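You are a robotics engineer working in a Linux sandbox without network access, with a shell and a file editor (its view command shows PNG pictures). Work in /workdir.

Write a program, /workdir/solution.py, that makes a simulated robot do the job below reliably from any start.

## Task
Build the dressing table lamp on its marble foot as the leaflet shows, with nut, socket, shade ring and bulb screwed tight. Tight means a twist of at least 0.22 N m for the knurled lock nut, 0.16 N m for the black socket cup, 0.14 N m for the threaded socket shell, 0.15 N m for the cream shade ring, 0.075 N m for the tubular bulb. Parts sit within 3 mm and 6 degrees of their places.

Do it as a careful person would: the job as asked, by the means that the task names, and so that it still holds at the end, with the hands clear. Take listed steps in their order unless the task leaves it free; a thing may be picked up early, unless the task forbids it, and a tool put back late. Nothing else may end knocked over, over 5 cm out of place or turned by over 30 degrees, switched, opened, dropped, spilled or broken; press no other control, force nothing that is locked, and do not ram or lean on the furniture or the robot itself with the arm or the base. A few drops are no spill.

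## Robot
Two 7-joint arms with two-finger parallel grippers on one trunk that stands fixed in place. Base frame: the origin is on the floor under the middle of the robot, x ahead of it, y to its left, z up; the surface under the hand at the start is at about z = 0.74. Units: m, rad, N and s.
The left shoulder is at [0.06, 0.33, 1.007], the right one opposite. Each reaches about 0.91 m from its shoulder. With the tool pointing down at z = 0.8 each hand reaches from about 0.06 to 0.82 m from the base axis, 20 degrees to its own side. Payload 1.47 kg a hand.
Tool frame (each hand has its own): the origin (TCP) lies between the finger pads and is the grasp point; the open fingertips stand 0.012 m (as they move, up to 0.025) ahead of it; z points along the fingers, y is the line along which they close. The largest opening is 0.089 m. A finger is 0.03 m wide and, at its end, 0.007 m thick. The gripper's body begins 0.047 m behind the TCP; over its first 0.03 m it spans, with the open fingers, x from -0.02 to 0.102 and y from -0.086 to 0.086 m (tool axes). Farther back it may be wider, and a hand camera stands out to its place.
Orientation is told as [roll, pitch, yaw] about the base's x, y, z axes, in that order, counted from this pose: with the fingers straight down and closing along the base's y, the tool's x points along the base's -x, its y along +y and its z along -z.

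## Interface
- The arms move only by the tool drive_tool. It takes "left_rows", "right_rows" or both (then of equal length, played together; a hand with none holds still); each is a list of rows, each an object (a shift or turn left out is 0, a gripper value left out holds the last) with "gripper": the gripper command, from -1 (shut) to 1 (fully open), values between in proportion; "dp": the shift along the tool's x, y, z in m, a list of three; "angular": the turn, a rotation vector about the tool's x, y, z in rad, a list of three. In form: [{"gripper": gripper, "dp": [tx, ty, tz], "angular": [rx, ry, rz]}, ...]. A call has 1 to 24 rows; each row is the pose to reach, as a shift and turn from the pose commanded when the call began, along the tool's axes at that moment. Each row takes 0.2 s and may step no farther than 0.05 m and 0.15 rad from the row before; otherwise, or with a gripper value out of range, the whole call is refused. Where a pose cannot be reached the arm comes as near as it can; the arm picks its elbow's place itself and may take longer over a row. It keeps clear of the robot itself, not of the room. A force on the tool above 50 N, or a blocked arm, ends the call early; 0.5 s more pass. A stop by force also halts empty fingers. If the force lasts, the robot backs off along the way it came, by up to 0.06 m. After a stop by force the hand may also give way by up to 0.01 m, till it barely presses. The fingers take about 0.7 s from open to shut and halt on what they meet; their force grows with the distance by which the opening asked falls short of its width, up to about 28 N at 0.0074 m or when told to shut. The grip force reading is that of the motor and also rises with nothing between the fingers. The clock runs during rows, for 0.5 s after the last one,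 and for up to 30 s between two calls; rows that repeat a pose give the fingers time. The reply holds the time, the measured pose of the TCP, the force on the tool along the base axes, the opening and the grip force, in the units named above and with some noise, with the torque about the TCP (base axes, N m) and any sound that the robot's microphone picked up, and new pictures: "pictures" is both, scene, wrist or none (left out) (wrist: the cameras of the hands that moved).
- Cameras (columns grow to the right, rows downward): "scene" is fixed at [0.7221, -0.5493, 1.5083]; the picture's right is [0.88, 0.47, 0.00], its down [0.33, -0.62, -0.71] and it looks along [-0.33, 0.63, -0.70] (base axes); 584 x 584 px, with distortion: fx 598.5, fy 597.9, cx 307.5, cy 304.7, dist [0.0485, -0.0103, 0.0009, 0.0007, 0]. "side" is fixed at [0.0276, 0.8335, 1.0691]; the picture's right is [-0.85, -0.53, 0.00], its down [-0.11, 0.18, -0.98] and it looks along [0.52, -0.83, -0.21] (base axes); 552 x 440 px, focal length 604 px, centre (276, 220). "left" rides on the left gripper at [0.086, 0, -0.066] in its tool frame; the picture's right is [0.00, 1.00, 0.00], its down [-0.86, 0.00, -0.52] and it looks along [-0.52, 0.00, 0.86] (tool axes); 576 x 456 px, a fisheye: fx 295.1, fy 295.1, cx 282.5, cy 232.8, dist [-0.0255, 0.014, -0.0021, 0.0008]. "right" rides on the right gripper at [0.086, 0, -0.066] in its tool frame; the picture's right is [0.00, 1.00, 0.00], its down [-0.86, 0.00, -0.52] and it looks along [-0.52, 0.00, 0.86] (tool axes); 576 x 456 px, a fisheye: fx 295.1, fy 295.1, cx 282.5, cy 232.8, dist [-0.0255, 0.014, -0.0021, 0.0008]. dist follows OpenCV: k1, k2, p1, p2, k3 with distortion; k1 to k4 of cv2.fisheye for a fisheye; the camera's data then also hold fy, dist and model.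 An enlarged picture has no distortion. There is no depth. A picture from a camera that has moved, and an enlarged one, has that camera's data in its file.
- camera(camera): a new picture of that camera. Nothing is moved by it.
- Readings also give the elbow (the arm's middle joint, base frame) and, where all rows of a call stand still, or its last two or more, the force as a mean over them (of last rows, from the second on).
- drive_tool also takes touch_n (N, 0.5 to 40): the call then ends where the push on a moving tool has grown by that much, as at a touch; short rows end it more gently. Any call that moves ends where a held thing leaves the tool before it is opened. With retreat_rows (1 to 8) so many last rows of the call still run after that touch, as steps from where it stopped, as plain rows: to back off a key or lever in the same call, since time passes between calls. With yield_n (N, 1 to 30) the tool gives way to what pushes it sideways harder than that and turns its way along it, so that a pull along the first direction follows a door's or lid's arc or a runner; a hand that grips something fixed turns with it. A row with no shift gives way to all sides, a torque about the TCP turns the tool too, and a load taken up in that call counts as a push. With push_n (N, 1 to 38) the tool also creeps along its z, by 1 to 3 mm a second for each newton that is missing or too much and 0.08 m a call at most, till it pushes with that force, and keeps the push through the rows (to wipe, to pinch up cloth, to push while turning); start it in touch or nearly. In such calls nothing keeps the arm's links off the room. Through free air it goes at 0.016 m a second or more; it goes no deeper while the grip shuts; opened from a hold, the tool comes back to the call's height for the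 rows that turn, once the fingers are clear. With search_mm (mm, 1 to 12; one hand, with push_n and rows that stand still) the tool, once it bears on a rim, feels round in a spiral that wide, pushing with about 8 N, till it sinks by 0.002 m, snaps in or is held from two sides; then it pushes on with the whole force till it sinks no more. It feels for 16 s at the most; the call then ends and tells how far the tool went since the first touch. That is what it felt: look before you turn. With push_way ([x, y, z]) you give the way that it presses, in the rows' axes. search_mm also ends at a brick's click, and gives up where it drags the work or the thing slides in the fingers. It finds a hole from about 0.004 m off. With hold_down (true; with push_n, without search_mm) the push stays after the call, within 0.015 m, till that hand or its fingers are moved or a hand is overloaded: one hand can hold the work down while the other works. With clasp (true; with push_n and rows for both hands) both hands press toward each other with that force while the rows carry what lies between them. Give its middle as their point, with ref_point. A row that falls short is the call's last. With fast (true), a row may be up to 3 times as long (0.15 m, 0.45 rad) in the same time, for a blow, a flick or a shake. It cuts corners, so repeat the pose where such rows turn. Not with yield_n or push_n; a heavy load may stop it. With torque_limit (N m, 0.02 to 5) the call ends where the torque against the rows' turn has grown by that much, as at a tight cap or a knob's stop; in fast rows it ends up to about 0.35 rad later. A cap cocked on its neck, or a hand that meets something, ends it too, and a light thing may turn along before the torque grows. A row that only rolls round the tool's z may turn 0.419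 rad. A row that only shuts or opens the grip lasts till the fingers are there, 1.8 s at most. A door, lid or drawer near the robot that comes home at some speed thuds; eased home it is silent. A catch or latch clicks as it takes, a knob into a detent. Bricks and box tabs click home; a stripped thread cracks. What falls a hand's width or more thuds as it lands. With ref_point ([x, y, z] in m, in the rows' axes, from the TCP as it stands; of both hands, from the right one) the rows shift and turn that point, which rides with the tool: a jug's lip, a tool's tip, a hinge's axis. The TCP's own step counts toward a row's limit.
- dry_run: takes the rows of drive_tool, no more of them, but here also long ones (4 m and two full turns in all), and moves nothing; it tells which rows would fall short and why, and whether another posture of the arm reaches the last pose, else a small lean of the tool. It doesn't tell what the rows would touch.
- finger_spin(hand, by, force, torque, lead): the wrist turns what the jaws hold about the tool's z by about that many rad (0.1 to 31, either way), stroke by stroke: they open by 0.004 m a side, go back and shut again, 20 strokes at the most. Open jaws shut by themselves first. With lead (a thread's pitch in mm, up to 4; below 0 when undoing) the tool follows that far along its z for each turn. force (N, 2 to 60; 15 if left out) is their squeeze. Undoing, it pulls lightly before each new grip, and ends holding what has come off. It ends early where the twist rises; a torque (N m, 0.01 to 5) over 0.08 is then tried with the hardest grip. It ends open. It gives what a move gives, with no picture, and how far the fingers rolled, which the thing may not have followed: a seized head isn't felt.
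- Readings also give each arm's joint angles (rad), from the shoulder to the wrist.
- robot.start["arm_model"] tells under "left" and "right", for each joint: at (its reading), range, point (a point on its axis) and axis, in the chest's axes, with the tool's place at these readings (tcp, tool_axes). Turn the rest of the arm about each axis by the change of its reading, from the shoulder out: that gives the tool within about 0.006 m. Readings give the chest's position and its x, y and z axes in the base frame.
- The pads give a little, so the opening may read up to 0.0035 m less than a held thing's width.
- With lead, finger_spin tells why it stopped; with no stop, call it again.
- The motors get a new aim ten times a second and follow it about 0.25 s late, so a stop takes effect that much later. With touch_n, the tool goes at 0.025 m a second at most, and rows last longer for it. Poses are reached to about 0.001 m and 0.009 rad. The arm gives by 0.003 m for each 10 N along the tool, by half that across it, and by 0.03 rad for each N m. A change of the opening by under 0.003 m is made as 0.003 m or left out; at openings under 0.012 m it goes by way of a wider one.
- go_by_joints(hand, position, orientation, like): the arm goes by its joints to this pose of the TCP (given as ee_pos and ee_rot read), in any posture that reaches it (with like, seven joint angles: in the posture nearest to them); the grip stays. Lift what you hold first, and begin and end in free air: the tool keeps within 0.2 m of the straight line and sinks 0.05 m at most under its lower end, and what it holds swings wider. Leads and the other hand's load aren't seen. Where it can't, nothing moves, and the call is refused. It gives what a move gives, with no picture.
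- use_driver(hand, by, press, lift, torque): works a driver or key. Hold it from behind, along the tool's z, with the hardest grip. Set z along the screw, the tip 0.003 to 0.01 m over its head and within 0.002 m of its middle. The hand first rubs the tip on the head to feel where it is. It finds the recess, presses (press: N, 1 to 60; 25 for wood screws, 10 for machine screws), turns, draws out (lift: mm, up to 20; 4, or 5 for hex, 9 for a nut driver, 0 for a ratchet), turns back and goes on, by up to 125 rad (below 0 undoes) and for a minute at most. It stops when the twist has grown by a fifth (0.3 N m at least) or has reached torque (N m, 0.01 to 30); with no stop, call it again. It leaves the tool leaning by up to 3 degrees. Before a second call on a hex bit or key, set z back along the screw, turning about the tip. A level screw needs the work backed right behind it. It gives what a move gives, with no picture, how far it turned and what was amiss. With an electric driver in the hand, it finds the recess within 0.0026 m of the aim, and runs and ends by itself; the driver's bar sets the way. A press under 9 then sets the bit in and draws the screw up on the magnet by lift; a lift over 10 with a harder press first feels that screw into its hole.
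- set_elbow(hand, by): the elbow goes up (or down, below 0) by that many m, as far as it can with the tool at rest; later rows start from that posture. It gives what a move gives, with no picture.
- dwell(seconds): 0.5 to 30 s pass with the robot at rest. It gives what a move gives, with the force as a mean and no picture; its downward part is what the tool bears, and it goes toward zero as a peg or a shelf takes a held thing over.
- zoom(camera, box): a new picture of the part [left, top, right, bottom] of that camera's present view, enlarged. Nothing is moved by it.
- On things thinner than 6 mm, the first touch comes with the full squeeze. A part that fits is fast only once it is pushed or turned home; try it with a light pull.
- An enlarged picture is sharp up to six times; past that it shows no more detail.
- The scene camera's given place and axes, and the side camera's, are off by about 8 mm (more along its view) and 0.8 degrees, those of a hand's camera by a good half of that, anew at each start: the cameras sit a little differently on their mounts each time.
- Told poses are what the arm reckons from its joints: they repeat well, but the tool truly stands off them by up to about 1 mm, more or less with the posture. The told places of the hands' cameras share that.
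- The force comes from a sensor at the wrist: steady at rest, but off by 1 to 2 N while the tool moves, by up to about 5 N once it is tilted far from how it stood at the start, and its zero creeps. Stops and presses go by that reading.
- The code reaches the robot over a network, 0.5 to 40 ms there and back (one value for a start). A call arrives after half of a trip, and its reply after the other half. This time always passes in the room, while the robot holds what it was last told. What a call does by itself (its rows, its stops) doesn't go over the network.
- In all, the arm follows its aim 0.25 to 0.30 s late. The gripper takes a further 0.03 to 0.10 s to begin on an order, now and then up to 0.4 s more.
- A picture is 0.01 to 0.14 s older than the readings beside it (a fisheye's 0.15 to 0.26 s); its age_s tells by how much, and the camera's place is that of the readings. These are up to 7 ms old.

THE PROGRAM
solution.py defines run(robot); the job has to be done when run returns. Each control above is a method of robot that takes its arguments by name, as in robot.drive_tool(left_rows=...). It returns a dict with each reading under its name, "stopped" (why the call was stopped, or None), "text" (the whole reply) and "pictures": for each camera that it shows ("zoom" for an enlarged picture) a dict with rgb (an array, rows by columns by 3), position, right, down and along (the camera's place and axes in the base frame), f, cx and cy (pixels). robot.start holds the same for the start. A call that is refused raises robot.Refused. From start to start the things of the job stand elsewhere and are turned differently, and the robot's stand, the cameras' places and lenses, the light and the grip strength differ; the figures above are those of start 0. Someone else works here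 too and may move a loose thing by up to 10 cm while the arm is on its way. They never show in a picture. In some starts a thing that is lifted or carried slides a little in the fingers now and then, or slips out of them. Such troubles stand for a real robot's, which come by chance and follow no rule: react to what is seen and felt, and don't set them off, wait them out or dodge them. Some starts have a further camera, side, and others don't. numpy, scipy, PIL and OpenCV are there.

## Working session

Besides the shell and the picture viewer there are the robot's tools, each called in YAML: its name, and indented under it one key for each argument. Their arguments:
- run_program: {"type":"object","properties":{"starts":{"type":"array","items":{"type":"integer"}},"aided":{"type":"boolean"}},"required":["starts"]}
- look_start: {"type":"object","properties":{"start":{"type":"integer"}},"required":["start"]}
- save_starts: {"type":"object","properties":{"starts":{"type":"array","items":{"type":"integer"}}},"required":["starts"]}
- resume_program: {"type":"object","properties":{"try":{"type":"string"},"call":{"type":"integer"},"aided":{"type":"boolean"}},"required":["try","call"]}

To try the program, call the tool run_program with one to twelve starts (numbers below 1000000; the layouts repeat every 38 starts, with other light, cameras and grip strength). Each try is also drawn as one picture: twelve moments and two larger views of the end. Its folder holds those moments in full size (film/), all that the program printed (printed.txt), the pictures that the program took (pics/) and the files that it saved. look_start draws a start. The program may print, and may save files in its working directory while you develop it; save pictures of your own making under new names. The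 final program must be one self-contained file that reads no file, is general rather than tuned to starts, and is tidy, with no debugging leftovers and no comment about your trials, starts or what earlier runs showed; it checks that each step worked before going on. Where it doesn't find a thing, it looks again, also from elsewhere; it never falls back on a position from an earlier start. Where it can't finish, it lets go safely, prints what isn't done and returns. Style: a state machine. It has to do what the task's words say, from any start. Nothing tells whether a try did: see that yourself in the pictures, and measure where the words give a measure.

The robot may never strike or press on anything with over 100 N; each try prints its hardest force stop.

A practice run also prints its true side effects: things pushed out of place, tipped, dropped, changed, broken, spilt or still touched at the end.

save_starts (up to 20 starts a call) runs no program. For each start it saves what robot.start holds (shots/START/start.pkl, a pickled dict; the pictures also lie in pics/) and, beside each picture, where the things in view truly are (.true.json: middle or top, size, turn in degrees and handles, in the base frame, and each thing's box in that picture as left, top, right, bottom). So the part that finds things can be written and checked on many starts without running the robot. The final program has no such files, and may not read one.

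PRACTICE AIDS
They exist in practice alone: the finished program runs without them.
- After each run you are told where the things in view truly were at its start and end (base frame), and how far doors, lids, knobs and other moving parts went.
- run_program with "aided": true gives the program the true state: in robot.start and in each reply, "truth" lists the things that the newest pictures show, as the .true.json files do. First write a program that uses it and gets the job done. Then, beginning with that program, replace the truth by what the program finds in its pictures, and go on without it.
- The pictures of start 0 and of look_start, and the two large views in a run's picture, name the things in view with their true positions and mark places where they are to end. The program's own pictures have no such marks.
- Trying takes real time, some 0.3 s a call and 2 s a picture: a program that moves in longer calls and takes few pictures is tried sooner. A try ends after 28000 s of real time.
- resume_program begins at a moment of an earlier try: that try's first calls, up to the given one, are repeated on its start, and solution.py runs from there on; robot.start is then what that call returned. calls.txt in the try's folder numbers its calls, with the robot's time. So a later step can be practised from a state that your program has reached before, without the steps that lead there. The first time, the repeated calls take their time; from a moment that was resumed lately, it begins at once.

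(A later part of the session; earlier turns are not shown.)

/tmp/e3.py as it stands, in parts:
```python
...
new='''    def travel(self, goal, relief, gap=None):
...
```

```bash
cd /workdir; cmp solution.py data/solution_030.py && echo same; ls runs | grep '^030'; ls runs/030_start297; ls runs/030_start261 runs/030_start261/pics | head -60; cat runs/030_start261/printed.txt; wc solution.py
```

```text
same
030_start261
030_start264
030_start266
030_start267
030_start268
030_start271
030_start272
030_start286
030_start288
030_start294
030_start297
030_start310
calls.txt
film
film.png
pics
printed.txt
solution.py
runs/030_start261:
calls.txt
film
film.png
pics
printed.txt
solution.py

runs/030_start261/pics:
000_left.json
000_left.png
000_right.json
000_right.png
000_scene.json
000_scene.png
000_side.json
000_side.png
010_right.json
010_right.png
011_zoom.json
011_zoom.png
015_zoom.json
015_zoom.png
018_zoom.json
018_zoom.png
022_zoom.json
022_zoom.png
025_zoom.json
025_zoom.png
029_zoom.json
029_zoom.png
032_zoom.json
032_zoom.png
040_zoom.json
040_zoom.png
043_zoom.json
043_zoom.png
047_zoom.json
047_zoom.png
050_zoom.json
050_zoom.png
054_zoom.json
054_zoom.png
057_zoom.json
057_zoom.png
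062_left.json
062_left.png
070_right.json
070_right.png
071_zoom.json
071_zoom.png
072_zoom.json
072_zoom.png
073_zoom.json
073_zoom.png
074_zoom.json
074_zoom.png
075_zoom.json
075_zoom.png
076_zoom.json
Trouble: the mat and the table are not in view.
Trouble: the mat and the table are not in view.
Trouble: the mat and the table are not in view.
Trouble: the mat and the table are not in view.
The lamp is built.
  2193  11655 100863 solution.py
```

View /workdir/runs/030_start297/film.png

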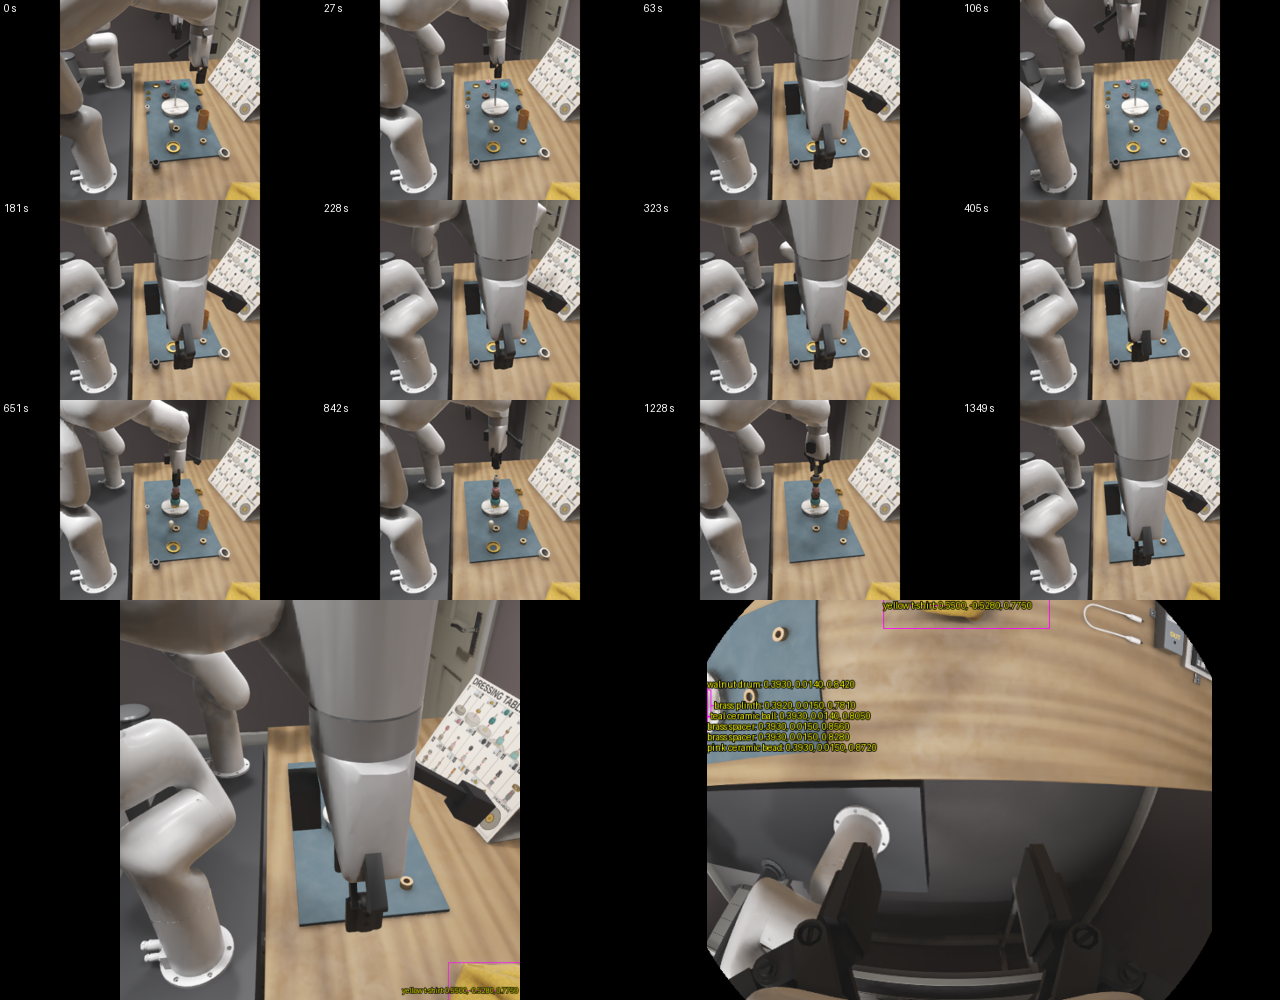

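```bash
cd /workdir; ls runs/030_start297/pics | grep png | tail -20; cat runs/030_start297/printed.txt; grep -n "finger_spin" runs/030_start297/calls.txt | cut -c1-220; ls runs/030_start297/film; echo; head -80 runs/030_start261/calls.txt | cut -c1-130; grep -n "mat and the table" -B32 -A12 solution.py
```

```text
505_zoom.png
509_zoom.png
517_zoom.png
518_zoom.png
526_zoom.png
533_zoom.png
545_zoom.png
546_zoom.png
547_zoom.png
548_zoom.png
549_zoom.png
550_zoom.png
551_zoom.png
552_zoom.png
556_left.png
557_zoom.png
561_zoom.png
569_zoom.png
570_zoom.png
576_zoom.png
Trouble: the brass crown has slipped out of the fingers.
The lamp is built.
275:275 521.9 s finger_spin
277:277 582.9 s finger_spin
279:279 616.7 s finger_spin
303:303 717.9 s finger_spin
305:305 742.1 s finger_spin
368:368 915.1 s finger_spin
370:370 940.0 s finger_spin
430:430 1118.1 s finger_spin
432:432 1140.3 s finger_spin
454:454 1228.0 s finger_spin
00_0s.png
01_27s.png
02_63s.png
03_106s.png
04_181s.png
05_228s.png
06_323s.png
07_405s.png
08_651s.png
09_842s.png
10_1228s.png
11_1349s.png

1 1.2 s drive_tool
2 4.3 s go_by_joints
3 5.7 s drive_tool
4 10.0 s go_by_joints
5 11.2 s drive_tool
6 14.0 s go_by_joints
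7 15.2 s drive_tool
8 15.2 s camera
9 15.7 s zoom
10 22.2 s go_by_joints
11 23.8 s drive_tool
12 23.8 s zoom
13 25.4 s go_by_joints
14 26.6 s drive_tool
15 26.6 s zoom
16 28.5 s go_by_joints
17 29.7 s drive_tool
18 29.7 s zoom
19 32.3 s go_by_joints
20 33.5 s drive_tool
21 33.5 s zoom
22 34.9 s go_by_joints
23 36.1 s drive_tool
24 36.1 s zoom
25 38.3 s go_by_joints
26 39.5 s drive_tool
27 39.5 s zoom
28 43.5 s drive_tool
29 46.2 s go_by_joints
30 47.4 s drive_tool
31 51.6 s go_by_joints
32 53.2 s drive_tool
33 53.2 s zoom
34 54.7 s go_by_joints
35 55.9 s drive_tool
36 55.9 s zoom
37 57.9 s go_by_joints
38 59.0 s drive_tool
39 59.1 s zoom
40 61.6 s go_by_joints
41 62.8 s drive_tool
42 62.8 s zoom
43 64.2 s go_by_joints
44 65.4 s drive_tool
45 65.4 s zoom
46 67.9 s go_by_joints
47 69.1 s drive_tool
48 69.1 s zoom
49 73.5 s drive_tool
50 75.7 s go_by_joints
51 77.7 s drive_tool
52 77.7 s camera
53 79.2 s drive_tool
54 82.5 s go_by_joints
55 83.7 s drive_tool
56 86.8 s go_by_joints
57 88.0 s drive_tool
58 88.0 s camera
59 88.5 s zoom
60 88.5 s zoom
61 88.5 s zoom
62 88.6 s zoom
63 88.6 s zoom
64 88.6 s zoom
65 88.7 s zoom
66 88.7 s zoom
67 88.7 s zoom
68 88.8 s zoom
69 88.8 s zoom
70 88.8 s zoom
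71 88.8 s zoom
72 88.9 s zoom
73 88.9 s zoom
74 89.0 s zoom
75 89.0 s zoom
76 89.0 s zoom
77 89.0 s zoom
78 89.1 s zoom
79 108.0 s go_by_joints
80 110.0 s drive_tool
624-            | (sharp & (np.abs(off[..., 2] + 0.03) > 0.27)))
625-
626-
627-class PlanView:
628-    """A wide picture laid on the table: where it shows mat, bare ground and other things."""
629-
630-    def __init__(self, view, known_mat):
631-        places = np.dstack([CELLS, np.full(CELLS.shape[:2], MAT_Z)])
632-        self.view, self.pixels = view, view.project(places).astype(np.float32)
633-        self.seen = view.shows(places)
634-        tones = cv2.remap(view.tones, self.pixels, None, cv2.INTER_LINEAR)
635-        hue, light = hue_of(tones), tones[..., 1]
636-        warmth = hue[..., 0] - hue[..., 1]
637-        wood = self._like(hue, light, warmth > np.percentile(warmth[self.seen], 85) - 0.12)
638-        self.cast = np.median(hue[wood], axis=0) - WOOD_HUE
639-        likely = known_mat if known_mat.any() else self.seen
640-        mat = self._like(hue, light,
641-                         likely & (np.linalg.norm(hue - self.cast - MAT_HUE, axis=2) < 0.06))
642-        most = max(patches(opened(mat, 0.002)), key=lambda patch: (patch & likely).sum())
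643-        self.mat = filled(opened(most, 0.01))
644-        broad = [p for p in patches(grown(wood, -0.004)) if p.sum() * CELL ** 2 > 0.003]
645-        self.table = filled(self.mat | grown(np.any(broad, axis=0), 0.004))
646-        odd = np.where(self.mat, unlike(tones, mat & self.mat), unlike(tones, wood & ~self.mat))
647-        border = grown(self.mat, 0.007) & ~grown(self.mat, -0.003)
648-        odd &= self.seen & grown(self.table, -0.004) & ~border
649-        self.odd = opened(ndimage.binary_fill_holes(~opened(~odd, 0.006)), 0.004)
650-        self.bare = self.seen & self.table & ~self.odd
651-
652-    def _like(self, hue, light, sample):
653-        """The cells that look like most of the sample, in light or half shade."""
654-        sample = sample & self.seen & (light > np.log(90))
655-        if sample.sum() * CELL ** 2 < 0.01:
656:            raise Trouble("the mat and the table are not in view")
657-        return (self.seen & (np.linalg.norm(hue - np.median(hue[sample], axis=0), axis=2) < 0.11)
658-                & (np.abs(light - np.median(light[sample]) + 0.1) < 0.45))
659-
660-    def covered(self, thing):
661-        """The cells that the thing hides in this picture."""
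662-        mask = thing.cover(self.view).astype(np.uint8)
663-        return cv2.remap(mask, self.pixels, None, cv2.INTER_NEAREST) > 0
664-
665-
666-# ---------------------------------------------------------------- telling things apart
667-
668-def axes_at(*tilts):
```

View /workdir/runs/030_start261/film.png

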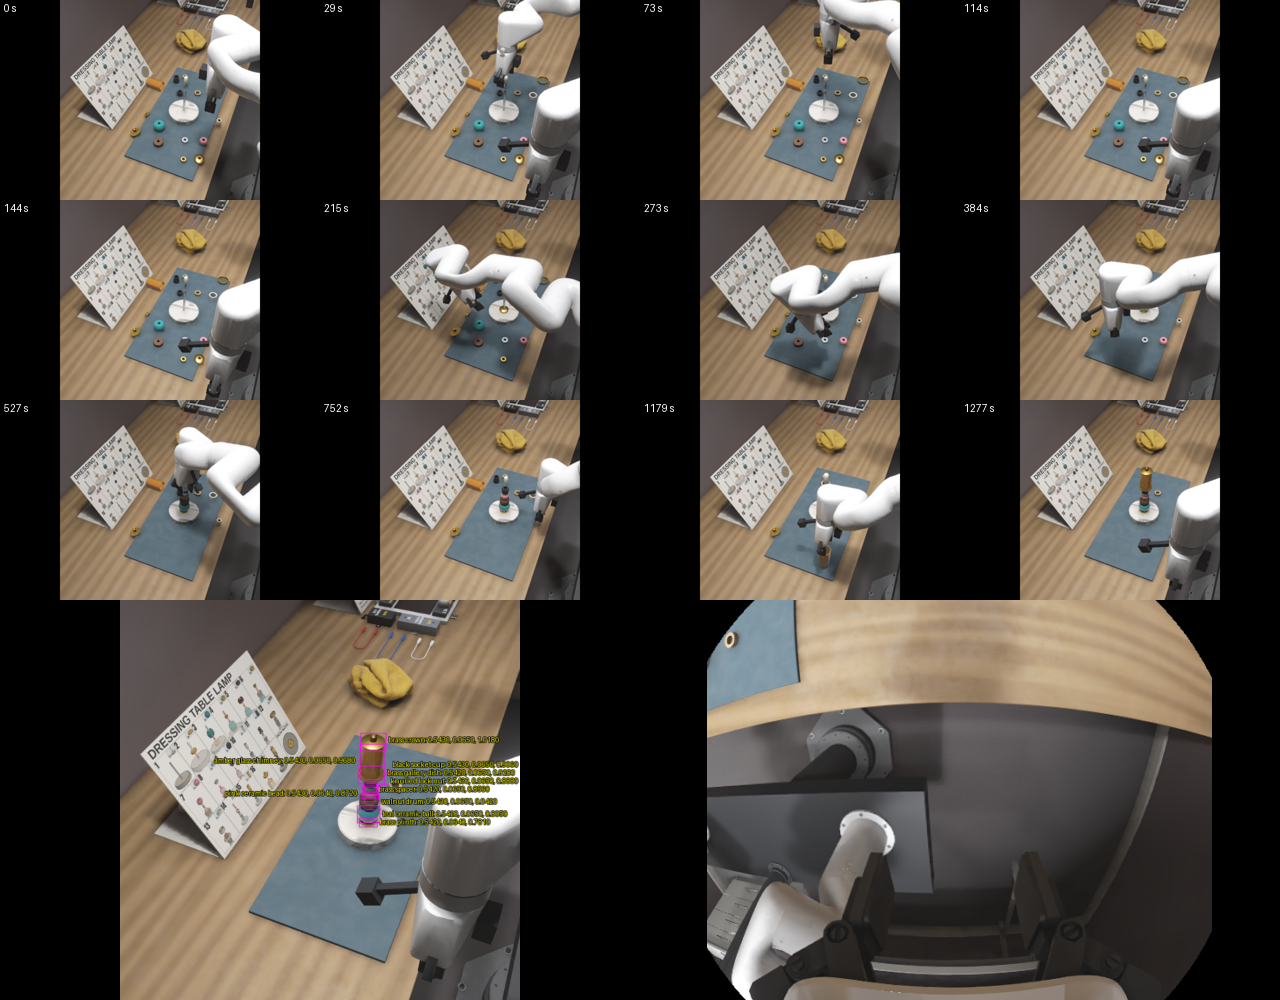

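```bash
cd /workdir; sed -n 78,150p runs/030_start261/calls.txt | grep -v zoom | cut -c1-100; ls runs/030_start261/pics | grep -E "_(left|right).png" | head -12; grep -n "PlanView(" -B28 -A40 solution.py | sed -n 1,200p
```

```text
79 108.0 s go_by_joints
80 110.0 s drive_tool
81 110.0 s camera
82 113.8 s go_by_joints
83 115.0 s drive_tool
84 118.2 s go_by_joints
85 119.4 s drive_tool
86 119.4 s camera
87 120.8 s drive_tool
88 128.0 s go_by_joints
89 129.2 s drive_tool
90 129.2 s camera
91 130.7 s drive_tool
92 135.5 s go_by_joints
93 136.7 s drive_tool
94 138.7 s go_by_joints
95 139.9 s drive_tool
96 139.9 s camera
98 143.9 s go_by_joints
99 145.9 s drive_tool
100 149.5 s go_by_joints
101 150.7 s drive_tool
102 150.7 s camera
111 161.0 s go_by_joints
112 162.2 s drive_tool
113 162.2 s camera
114 163.7 s drive_tool
115 166.7 s go_by_joints
116 168.7 s drive_tool
117 171.3 s drive_tool
119 173.7 s drive_tool
120 175.8 s drive_tool
121 177.4 s drive_tool
122 178.9 s drive_tool
123 181.0 s drive_tool
124 183.0 s go_by_joints
125 184.2 s drive_tool
128 185.9 s drive_tool
129 191.3 s drive_tool
130 196.7 s drive_tool
131 202.1 s drive_tool
132 206.0 s drive_tool
133 207.2 s drive_tool
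134 208.2 s drive_tool
135 211.2 s drive_tool
137 214.6 s go_by_joints
138 215.6 s drive_tool
139 217.2 s drive_tool
141 219.2 s drive_tool
142 222.4 s drive_tool
143 224.2 s drive_tool
144 225.9 s drive_tool
145 228.0 s drive_tool
146 229.2 s go_by_joints
147 230.3 s drive_tool
150 232.2 s drive_tool
000_left.png
000_right.png
010_right.png
062_left.png
070_right.png
094_right.png
100_left.png
106_left.png
113_right.png
120_left.png
132_left.png
1049-        """Goes up, over and down to the goal; the fingers take the gap before coming down."""
1050-        start = self.pose
1051-        if (np.linalg.norm((goal.p - start.p)[:2]) > 0.01
1052-                or np.abs(goal.attitude - start.attitude).max() > 0.1):
1053-            routers = (Router(self, relief, max(gap or 0, self.gap), care) for care in (2, 1, 0))
1054-            first, *rest = next(filter(None, (router.route(goal) for router in routers)), [None])
1055-            if first is None:
1056-                raise Trouble(f"there is no free way for the {self.side} arm")
1057-            if first.p[2] > self.p[2] + 0.005:
1058-                self.move(first)
1059-            for pose in rest:
1060-                self.swing(pose)
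1061-        if gap and abs(gap - self.gap) > 0.002:
1062-            self.set_gap(gap)
1063-        self.move(goal)
1064-
1065-    def camera_at(self, p, R):
1066-        """The hand camera as it stands with the tool at p, R, without a picture."""
1067-        axes = R @ self.mount_R
1068-        lens = dict(self.lens, position=p + R @ self.mount_p,
1069-                    right=axes[:, 0], down=axes[:, 1], along=axes[:, 2])
1070-        return View(lens, self.mount_error)
1071-
1072-    def view(self, picture):
1073-        return View(picture, self.mount_error, Hand(self.p, self.R, self.gap), self.cast)
1074-
1075-    def plan_view(self, known_mat):
1076-        picture = self.call("camera", camera=self.side)["pictures"][self.side]
1077:        plan = PlanView(self.view(picture), known_mat)
1078-        self.cast = plan.cast
1079-        return plan
1080-
1081-    def zoom(self, centre, radius):
1082-        """An enlarged picture of the ball of that radius about centre."""
1083-        camera = self.camera_at(self.p, self.R)
1084-        across = frame_about(unit(centre - camera.p))
1085-        around = np.linspace(0, 2 * np.pi, 12, endpoint=False)
1086-        rim = centre + radius * np.stack([np.cos(around), np.sin(around)], 1) @ across[:, :2].T
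1087-        pixels = camera.project(rim)
1088-        size = np.array(self.robot.start["pictures"][self.side]["rgb"].shape[1::-1])
1089-        low = np.clip(pixels.min(0), 0, size - 24).astype(int)
1090-        high = np.clip(pixels.max(0), low + 24, size).astype(int)
1091-        reply = self.call("zoom", camera=self.side, box=[*low.tolist(), *high.tolist()])
1092-        return self.view(reply["pictures"]["zoom"])
1093-
1094-
1095-class Router:
1096-    """Finds an arm's way over the relief, with the fingers at that gap and that much care."""
1097-
1098-    def __init__(self, arm, relief, gap, care):
1099-        self.chain, self.relief, self.care = arm.chain, relief, care
1100-        self.start, self.joints = arm.pose, arm.read("joint angles")
1101-        self.points = np.vstack([*hand_points(round(gap, 3)),
1102-                                 *([arm.load.points] if arm.load else [])])
1103-
1104-    def is_free(self, a, b):
1105-        way = np.linspace(a, b, int(np.abs(a - b).max() / 0.04) + 2)
1106-        return all(self.relief.passes(self.chain, q, self.points, self.care) for q in way)
1107-
1108-    def at_ease(self, pose, reach=0.45, aside=0.0):
1109-        """A pose in that one's direction from the shoulder, tool down and wrist unwound."""
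1110-        bearing = self.chain.bearing(pose.p) + aside
1111-        return Pose(self.chain.shoulder + reach * heading(bearing), bearing + np.pi)
1112-
1113-    def solved(self, poses):
1114-        pairs = ((pose, self.chain.solve(pose)) for pose in poses)
1115-        return [(pose, q) for pose, q in pairs if q is not None]
1116-
1117-    def free(self, postures):
```

```bash
cd /workdir; python3 - <<'E'
from PIL import Image, ImageDraw
import glob
fs=sorted(glob.glob('runs/030_start261/pics/*_left.png')+glob.glob('runs/030_start261/pics/*_right.png'))[2:11]
W,H=432,342
im=Image.new('RGB',(W*3,H*3))
for i,f in enumerate(fs):
    p=Image.open(f).convert('RGB').resize((W,H)); ImageDraw.Draw(p).text((4,4),f.split('/')[-1],fill=(255,255,0)); im.paste(p,(i%3*W,i//3*H))
im.save('/tmp/a261.png')
fs=sorted(glob.glob('runs/030_start297/pics/*_zoom.png'))
fs=[f for f in fs if int(f.split('/')[-1][:3])>=380]
print(len(fs))
fs=fs[::max(1,len(fs)//20)][:24]
W,H=220,220
im=Image.new('RGB',(W*6,H*4))
for i,f in enumerate(fs):
    p=Image.open(f).convert('RGB'); p.thumbnail((W,H)); ImageDraw.Draw(p).text((4,4),f.split('/')[-1],fill=(255,255,0)); im.paste(p,(i%6*W,i//6*H))
im.save('/tmp/a297.png')
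E
```

```text
37
```

View /tmp/a261.png

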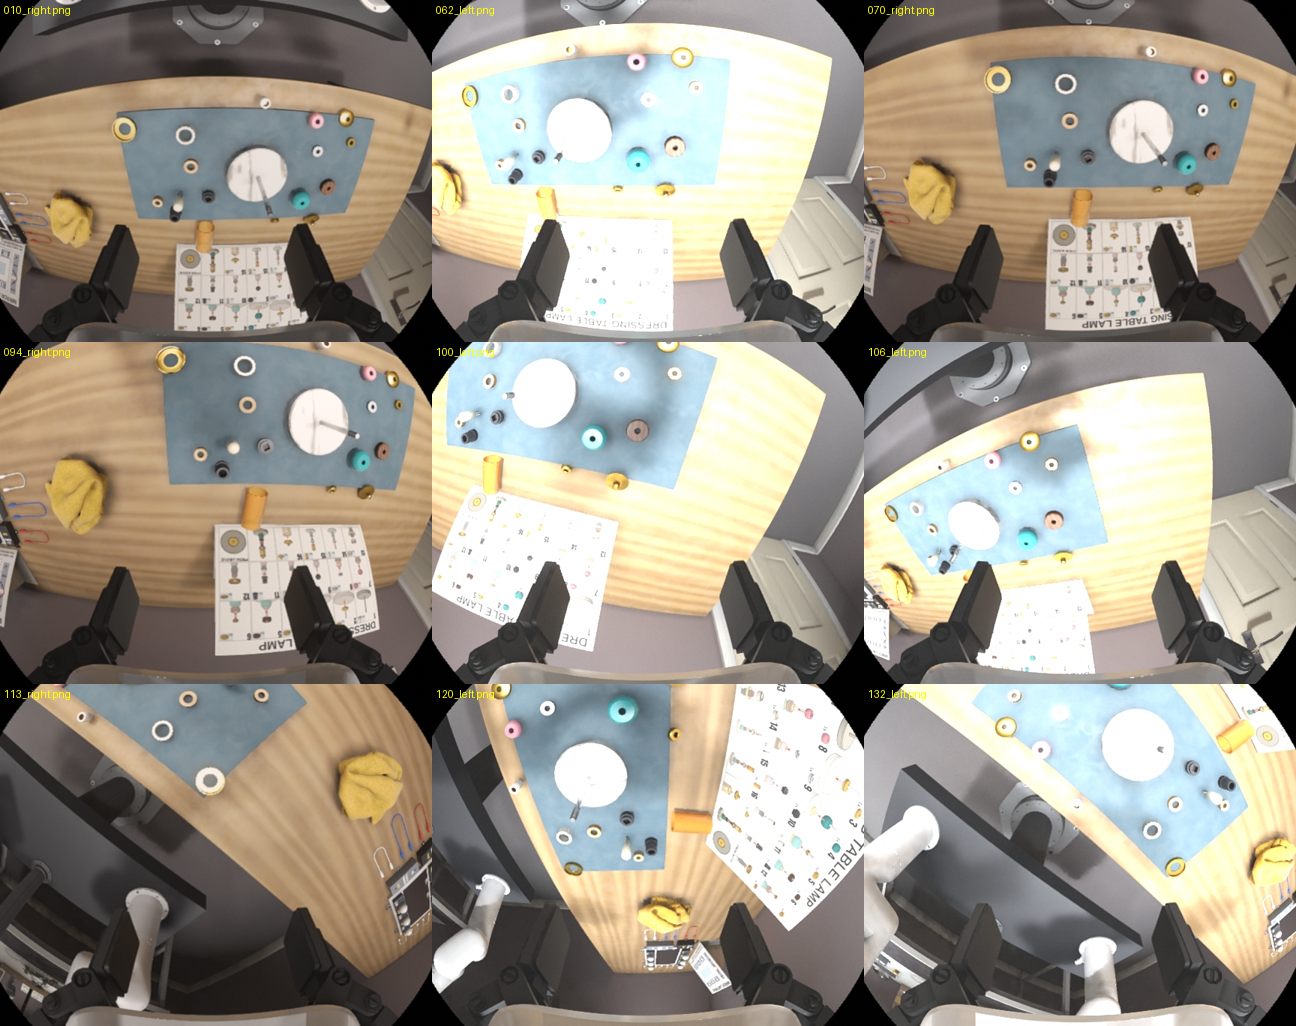

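View /tmp/a297.png

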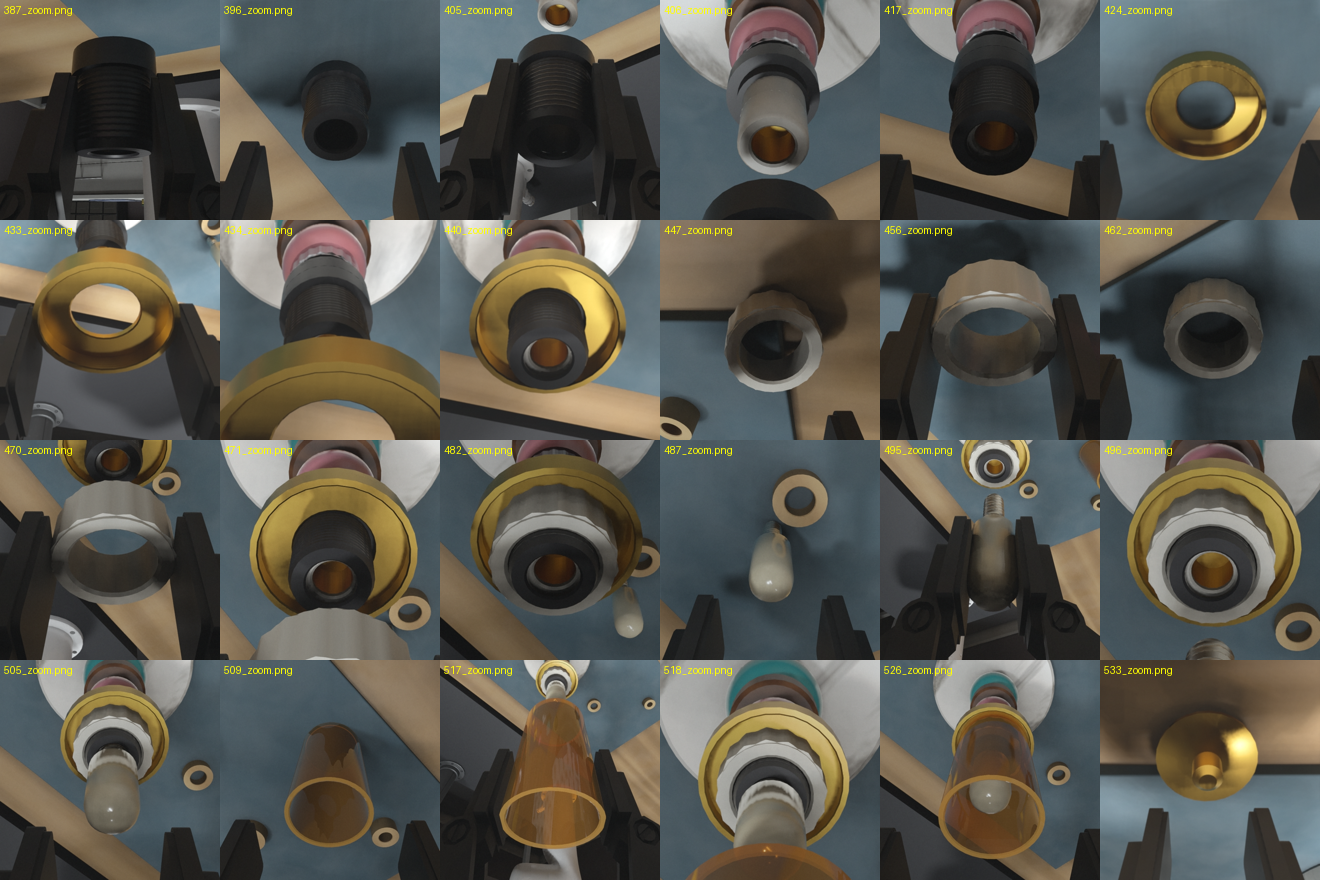

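```bash
cd /workdir; grep -n "plan_view\|def survey\|def find_foot\|def run" solution.py; awk '/def find_foot/,/def choose/' solution.py | head -150; sed -n '/^def run/,$p' solution.py; tail -70 solution.py
```

```text
1075:    def plan_view(self, known_mat):
1799:    def run(self):
1894:    def find_foot(self):
1901:            plan = arm.plan_view(bench.mat)
1943:    def survey(self):
1947:            plan = self.arm.plan_view(bench.mat)
2192:def run(robot):
    def find_foot(self):
        arm, bench = self.arm, self.bench
        height = max(1.12, bench.lamp_top + 0.13) if bench.lamp else 1.12
        arm.move(arm.pose.at_height(height))
        for x, outwards in ((0.38, 0.04), (0.42, 0.14), (0.34, -0.06)):
            arm.swing(arm.chain.pose_at(np.array([x, outwards * arm.outwards, height]), 0))
            arm.move(arm.pose)
            plan = arm.plan_view(bench.mat)
            for patch in patches(grown(plan.odd & plan.mat, -0.045))[:1]:
                point = np.r_[CELLS[patch].mean(axis=0), MAT_Z]
                sight = plan.view.p - point
                point[:2] += (FOOT_Z - MAT_Z) * sight[:2] / sight[2]
                view = arm.zoom(point + UP * 0.06, 0.14)
                foot = resting(foot_in(view, point), view.p, MAT_Z)
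                if foot.match > 0.4:
                    bench.take_in(plan)
                    bench.place_lamp(foot)
                    return State.CALIBRATE if self.uncalibrated else State.RECOVER
        raise Trouble("the marble foot is not in sight")

    def calibrate(self):
        arm, foot, views = self.uncalibrated[0], self.bench.foot, []
        for yaw, lean in self.ROUND_THE_FOOT:
            yaw = arm.chain.bearing(foot.p) + np.pi + yaw * arm.outwards
            if self.look_at(foot.p, 0.15, yaw, [arm], (lean, lean / 2, 0), spread=0.6):
                views.append(arm.zoom(foot.p, 0.115))
        foot = fit_mount(arm, foot, views) if len(views) > 3 else None
        if foot is None or foot.match < 0.35:
            arm.mount_error[:] = 0
            raise Trouble("the views of the foot do not agree")
        self.bench.place_lamp(foot)
        self.bench.seen_from[:] = np.inf
        self.uncalibrated.remove(arm)
        self.plan_search()
        return State.CALIBRATE if self.uncalibrated else State.CHOOSE

    def choose(self):
def run(robot):
    Job(robot).run()
        self.bench.things.append(thing)
        pose = self.upright_grip()
        self.grasp = Grasp(self.arm, pose, thing.seen_from(pose), thing.shape.width + AMPLE.opening)
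        return State.PICK

    def recover(self):
        arm, failed = self.arm, self.failed
        self.failed = None
        if self.uncalibrated:
            return State.CLEAR_VIEW if self.troubles <= self.PATIENCE else State.END
        if arm.is_holding:
            self.rise()
            is_stuck = self.troubles % 3 == 0 or self.troubles > self.PATIENCE
            return State.PUT_BACK if is_stuck or self.grasp.set_down else State.ALIGN
        is_lost = arm.load is not None
        if is_lost:
            self.plan_search(arm.p)
        if failed in (State.APPROACH, State.PICK) and self.grasp:
            self.shunned.append(self.grasp)
        self.release()
        self.rise()
        is_on_lamp = failed in (State.SCREW, State.UNSCREW, State.CHECK, State.INSPECT)
        return State.INSPECT if is_lost or is_on_lamp else State.CHOOSE

    def inspect(self):
        """Looks for a lost part on the lamp and on its foot, before searching the table."""
        bench, step = self.bench, self.step
        if self.troubles > self.PATIENCE:
            return State.PARK
        target = bench.on_lamp(step.height_after(self.turns))
        distance = max(bench.lamp_top - step.rest, step.shape.height / 2) + 0.06
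        if not self.look_at(target, distance, self.other_yaw, nearest_first(self.arms, target)):
            raise Trouble("the lamp cannot be looked at")
        seen = self.find_on_lamp(Thing(step.shape, target), within=0.006)
        if seen:
            self.thing, self.axis_seen = seen, bench.foot.p[:2]
            return State.SCREW if step.thread else State.CHECK
        if not self.find_on_lamp(self.onto):
            self.note("the lamp is not where it was")
            return State.FIND_FOOT
        if not self.stations:
            bench.things = []
            self.plan_search()
        bench.things += search_foot(self.arm, step.shape, bench)
        return State.CHOOSE

    def put_back(self):
        """Finds a place for the held part, else the one it came from, to take it afresh."""
        arm, planner = self.arm, Planner(self.bench, self.arms, self.step)
        poses = (planner.set_down_pose(arm, arm.load, lean) for lean in resting_leans(arm.load))
        self.grasp.set_down = next(filter(None, poses), self.grasp.pose)
        return State.SET_DOWN

    def park(self):
        self.go(self.arm, self.arm.home)
        return State.END

    def give_up(self):
        """Lowers what the hand still holds till it rests on something, and lets go of it."""
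        arm = self.arm
        if arm.is_holding:
            arm.move(landed(arm.pose, arm.load).shifted(-UP * 0.014), 0.004, touch_n=4)
            self.bench.things.append(arm.load.carried(arm.pose))
        self.release()
        self.rise()
        return State.END


def run(robot):
    Job(robot).run()
```

```bash
cd /workdir; sed -n 1755,1893p solution.py; sed -n 1926,1975p solution.py
```

```text
PAD_CREEP = 0.0003


class State(Enum):
    CLEAR_VIEW = auto()
    FIND_FOOT = auto()
    CALIBRATE = auto()
    CHOOSE = auto()
    SURVEY = auto()
    APPROACH = auto()
    PICK = auto()
    SET_DOWN = auto()
    ALIGN = auto()
    PUT_ON = auto()
    SCREW = auto()
    UNSCREW = auto()
    CHECK = auto()
    RECOVER = auto()
    INSPECT = auto()
    PUT_BACK = auto()
    PARK = auto()
    GIVE_UP = auto()
    END = auto()


class Job:
    """The state machine: each state has a method of its name, which returns the next state."""

    STATIONS = [(-0.06, 0.14), (-0.06, -0.14), (0.06, -0.22), (0.06, 0.22), (-0.12, 0.3),
                (-0.12, -0.3), (0.1, -0.03), (-0.14, 0.03)]
    ROUND_THE_FOOT = [(2.3, 0), (1.2, -0.45), (0.75, 0), (-0.75, 0), (-1.2, 0.45), (-2.3, 0)]
    PATIENCE = 12

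    def __init__(self, robot):
        readings = dict(robot.start)
        self.arms = [Arm(robot, side, readings) for side in ("right", "left")]
        self.bench = Bench([arm.chain.shoulder for arm in self.arms])
        self.uncalibrated = list(self.arms)
        self.to_do = list(LEAFLET)
        self.stations, self.shunned = [], []
        self.thing = self.grasp = self.seat = self.axis_seen = self.failed = None
        self.troubles = self.approaches = self.turns = 0

    def run(self):
        state = State.CLEAR_VIEW
        while state is not State.END:
            if self.troubles > 2 * self.PATIENCE:
                state = State.GIVE_UP
            try:
                state = getattr(self, state.name.lower())()
            except (Trouble, ValueError, LookupError, ArithmeticError, cv2.error) as trouble:
                self.note(trouble)
                if state is not State.RECOVER:
                    self.failed = state
                state = State.END if state is State.GIVE_UP else State.RECOVER
        if self.to_do:
            print("Not done:", ", ".join(step.shape.name for step in self.to_do))
        else:
            print("The lamp is built.")

    def note(self, trouble):
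        print(f"Trouble: {trouble}.")
        self.troubles += 1

    @property
    def step(self):
        return self.to_do[0]

    @property
    def name(self):
        return self.step.shape.name

    @property
    def expected(self):
        return [step.shape for step in self.to_do] + STANDS

    @property
    def onto(self):
        """The thing on the lamp that centres the next part."""
        if self.step.onto is ROD_END:
            return Thing(ROD_END, self.bench.on_lamp(MAT_Z + FOOT.height - ROD_END.height / 2))
        return next(thing for thing in self.bench.lamp if thing.shape is self.step.onto)

    @property
    def other_yaw(self):
        """A turn that makes each new try come from another side."""
        return wrap(1.3 * self.troubles)

    def go(self, arm, pose, gap=None):
        """Brings the arm to the pose, with the other one out of the way."""
        relief = self.bench.relief()
        if self.arm is not arm and not self.arm.is_home:
            self.arm.travel(self.arm.home, relief)
        self.arm = arm
        arm.travel(pose, relief, gap)

    def look_at(self, target, distance, yaw, arms, leans=(0, 0.3, -0.3), spread=np.pi):
        """Points an empty hand at the target. Returns whether one of these arms could do so."""
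        relief, yaws = self.bench.relief(), [y for y in around(yaw) if abs(y - yaw) <= spread]
        for arm in arms:
            for pose in viewpoints(arm, target, distance, yaws, leans, relief):
                self.go(arm, pose, FULL_GAP)
                return True
        return False

    def find_on_lamp(self, thing, within=0.02):
        """The thing as the hand's camera shows it, if it is that near to where it should be."""
        seen = measure_lamp(self.arm, thing, self.bench.lamp)
        return seen if seen.match > 0.55 and np.linalg.norm(seen.p - thing.p) < within else None

    def rise(self, over=0.0):
        """Draws the hand straight up, till it and its load are clear of what stands below."""
        arm = self.arm
        points = np.vstack([arm.p + fingertips(arm.gap) @ arm.R.T, arm.p,
                            *([arm.load.carried(arm.pose).points] if arm.load else [])])
        below = self.bench.relief(margin=0.02).close[cell_of(points)].max()
        arm.move(arm.pose.shifted(UP * max(max(below, over) + 0.02 - points[:, 2].min(), 0)), 0.015)

    def release(self):
        arm = self.arm
        arm.load = None
        if self.grasp and arm.gap < self.grasp.opening - 0.003:
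            arm.set_gap(self.grasp.opening)

    def plan_search(self, near=None):
        """Lines up the places over which to look, the nearest to that point first."""
        self.stations = [self.bench.on_lamp(MAT_Z) + (x, y, 0) for x, y in self.STATIONS]
        if near is not None:
            self.stations.append(np.r_[near[:2], MAT_Z])
            self.stations.sort(key=lambda station: np.linalg.norm(station - near))

    def clear_view(self):
        for arm in self.arms if self.troubles % 2 else self.arms[::-1]:
            arm.move(arm.pose.at_height(max(arm.p[2], 1.1)))
            arm.swing(arm.home)
        self.arm = self.arms[self.troubles // 2 % 2]
        return State.FIND_FOOT

        self.uncalibrated.remove(arm)
        self.plan_search()
        return State.CALIBRATE if self.uncalibrated else State.CHOOSE

    def choose(self):
        if not self.to_do or self.troubles > self.PATIENCE:
            return State.PARK
        if self.stations and self.bench.missing(self.expected, SURE):
            return State.SURVEY
        self.stations = []
        things = [thing for thing in self.bench.things if thing.shape is self.step.shape]
        if not things:
            self.note(f"the {self.name} is not in sight")
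            return State.INSPECT
        self.thing = max(things, key=lambda thing: thing.match + thing.is_flat)
        return State.APPROACH

    def survey(self):
        bench, target = self.bench, self.stations.pop(0)
        yaw = self.other_yaw if self.troubles > 2 else 0
        if self.look_at(target, 0.37, yaw, nearest_first(self.arms, target)):
            plan = self.arm.plan_view(bench.mat)
            bench.take_in(plan)
            bench.forget_moved(plan)
            bench.identify(plan, self.arm.zoom, self.expected)
        return State.CHOOSE

    def approach(self):
        thing, bench = self.thing, self.bench
        self.approaches += 1
        if self.approaches % 6 == 0:
            raise Trouble(f"the {self.name} is hard to come by")
        bench.trim_mat(thing)
        grasp = self.grasp = plan_grasp(bench, self.arms, self.step, thing, self.shunned)
        if grasp is None:
            if not self.shunned:
                bench.reject(thing)
                self.plan_search(thing.p)
            self.shunned = []
            raise Trouble(f"there is no way to take the {self.name}")
        self.go(grasp.arm, above(grasp.pose, thing), grasp.opening)
        seen = examine(grasp.arm, thing, bench)
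        if seen is None or seen.shape is not thing.shape:
            bench.reject(thing)
            bench.things += [seen] if seen else []
            self.note(f"the {self.name} is not where it was")
            self.plan_search(thing.p)
            return State.CHOOSE
        bench.things = [other for other in bench.apart_from(seen) if other is not thing] + [seen]
        swing = np.cross(thing.axis, seen.axis) * np.sign(thing.axis @ seen.axis)
```

```bash
cd /workdir; grep -l "mat and the table" runs/*/printed.txt | while read f; do echo "$f $(grep -c 'mat and the table' $f) $(tail -1 $f | cut -c1-80)"; done; sed -n 590,626p solution.py; grep -n "class View" -A75 solution.py | grep -n -i "tones\|cast\|gain" ; grep -n "def hue_of" -A8 solution.py; grep -n "WOOD_HUE\|MAT_HUE" solution.py; ls dev; ls shots | wc -l
```

```text
runs/014_start14/printed.txt 2 <run_path>.Trouble: the mat and the table are not in view
runs/020_start14/printed.txt 1 The lamp is built.
runs/030_start261/printed.txt 4 The lamp is built.
def opened(mask, radius):
    """The parts of a mask in which there is room for a disc of that radius."""
    return grown(grown(mask, -radius), radius)


def patches(mask):
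    """The connected patches of a mask, the largest first."""
    labels, _ = ndimage.label(mask)
    sizes = np.bincount(labels.ravel())[1:]
    return [labels == i + 1 for i in np.argsort(-sizes)[:40]]


def filled(mask, outline=cv2.convexHull):
    """The area inside an outline drawn round the mask."""
    area = np.zeros(mask.shape, np.uint8)
    if mask.any():
        corners = outline(cv2.findNonZero(mask.astype(np.uint8)))
        cv2.fillConvexPoly(area, np.round(corners * 8.0).astype(np.int32), 1, shift=3)
    return area > 0


def hue_of(tones):
    """How much redder and how much bluer than green: shade leaves that as it is."""
    return tones[..., [0, 2]] - tones[..., [1]]


def unlike(tones, ground):
    """Where the hue differs from that of the ground round about, or the brightness sharply."""
    looks = np.dstack([hue_of(tones), tones[..., 1]])
    weight = cv2.blur(ground.astype(np.float32), (41, 41))[..., None]
    usual = cv2.blur(looks * ground[..., None], (41, 41)) + 0.02 * np.median(looks[ground], axis=0)
    off = looks - usual / (weight + 0.02)
    sharp = cv2.morphologyEx(tones[..., 1], cv2.MORPH_GRADIENT, disc(0.003)) > 0.25
    return ((np.hypot(off[..., 0], off[..., 1]) > 0.085) | (off[..., 2] > 0.4)
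            | (sharp & (np.abs(off[..., 2] + 0.03) > 0.27)))


4:118-    def __init__(self, picture, error, hand=None, cast=0.0):
6:120-        self.cast = cast
21:135-    def tones(self):
611:def hue_of(tones):
612-    """How much redder and how much bluer than green: shade leaves that as it is."""
613-    return tones[..., [0, 2]] - tones[..., [1]]
614-
615-
616-def unlike(tones, ground):
617-    """Where the hue differs from that of the ground round about, or the brightness sharply."""
618-    looks = np.dstack([hue_of(tones), tones[..., 1]])
619-    weight = cv2.blur(ground.astype(np.float32), (41, 41))[..., None]
563:WOOD_HUE, MAT_HUE = np.array([0.11, -0.22]), np.array([-0.135, 0.06])
638:        self.cast = np.median(hue[wood], axis=0) - WOOD_HUE
641:                         likely & (np.linalg.norm(hue - self.cast - MAT_HUE, axis=2) < 0.06))
S.py
S_old.py
__pycache__
build.py
cam.py
collect1.py
collect2.py
collect3.py
devlog.py
ed.py
fake.py
faults.py
lg.sh
m1.png
m2.png
mont.py
mot.py
probe1.py
probe2.py
rec.py
replay.py
stats.py
sv.py
t1.py
t10.py
t11.py
t12.py
t13.py
t14.py
t15.py
t16.py
t17.py
t18.py
t19.py
t2.py
t20.py
t21.py
t22.py
t23.py
t24.py
t25.py
t26.py
t27.py
t3.py
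t30.py
t31.py
t32.py
t33.py
t34.py
t35.py
t36.py
t4.py
t40.py
t41.py
t42.py
t43.py
t44.py
t45.py
t46.py
t47.py
t48.py
t49.py
t5.py
t50.py
t51.py
t52.py
t53.py
t54.py
t54o.py
t55.py
t6.py
t7.py
t8.py
t9.py
tr.sh
trace.py
twist.py
unused.py
40
```

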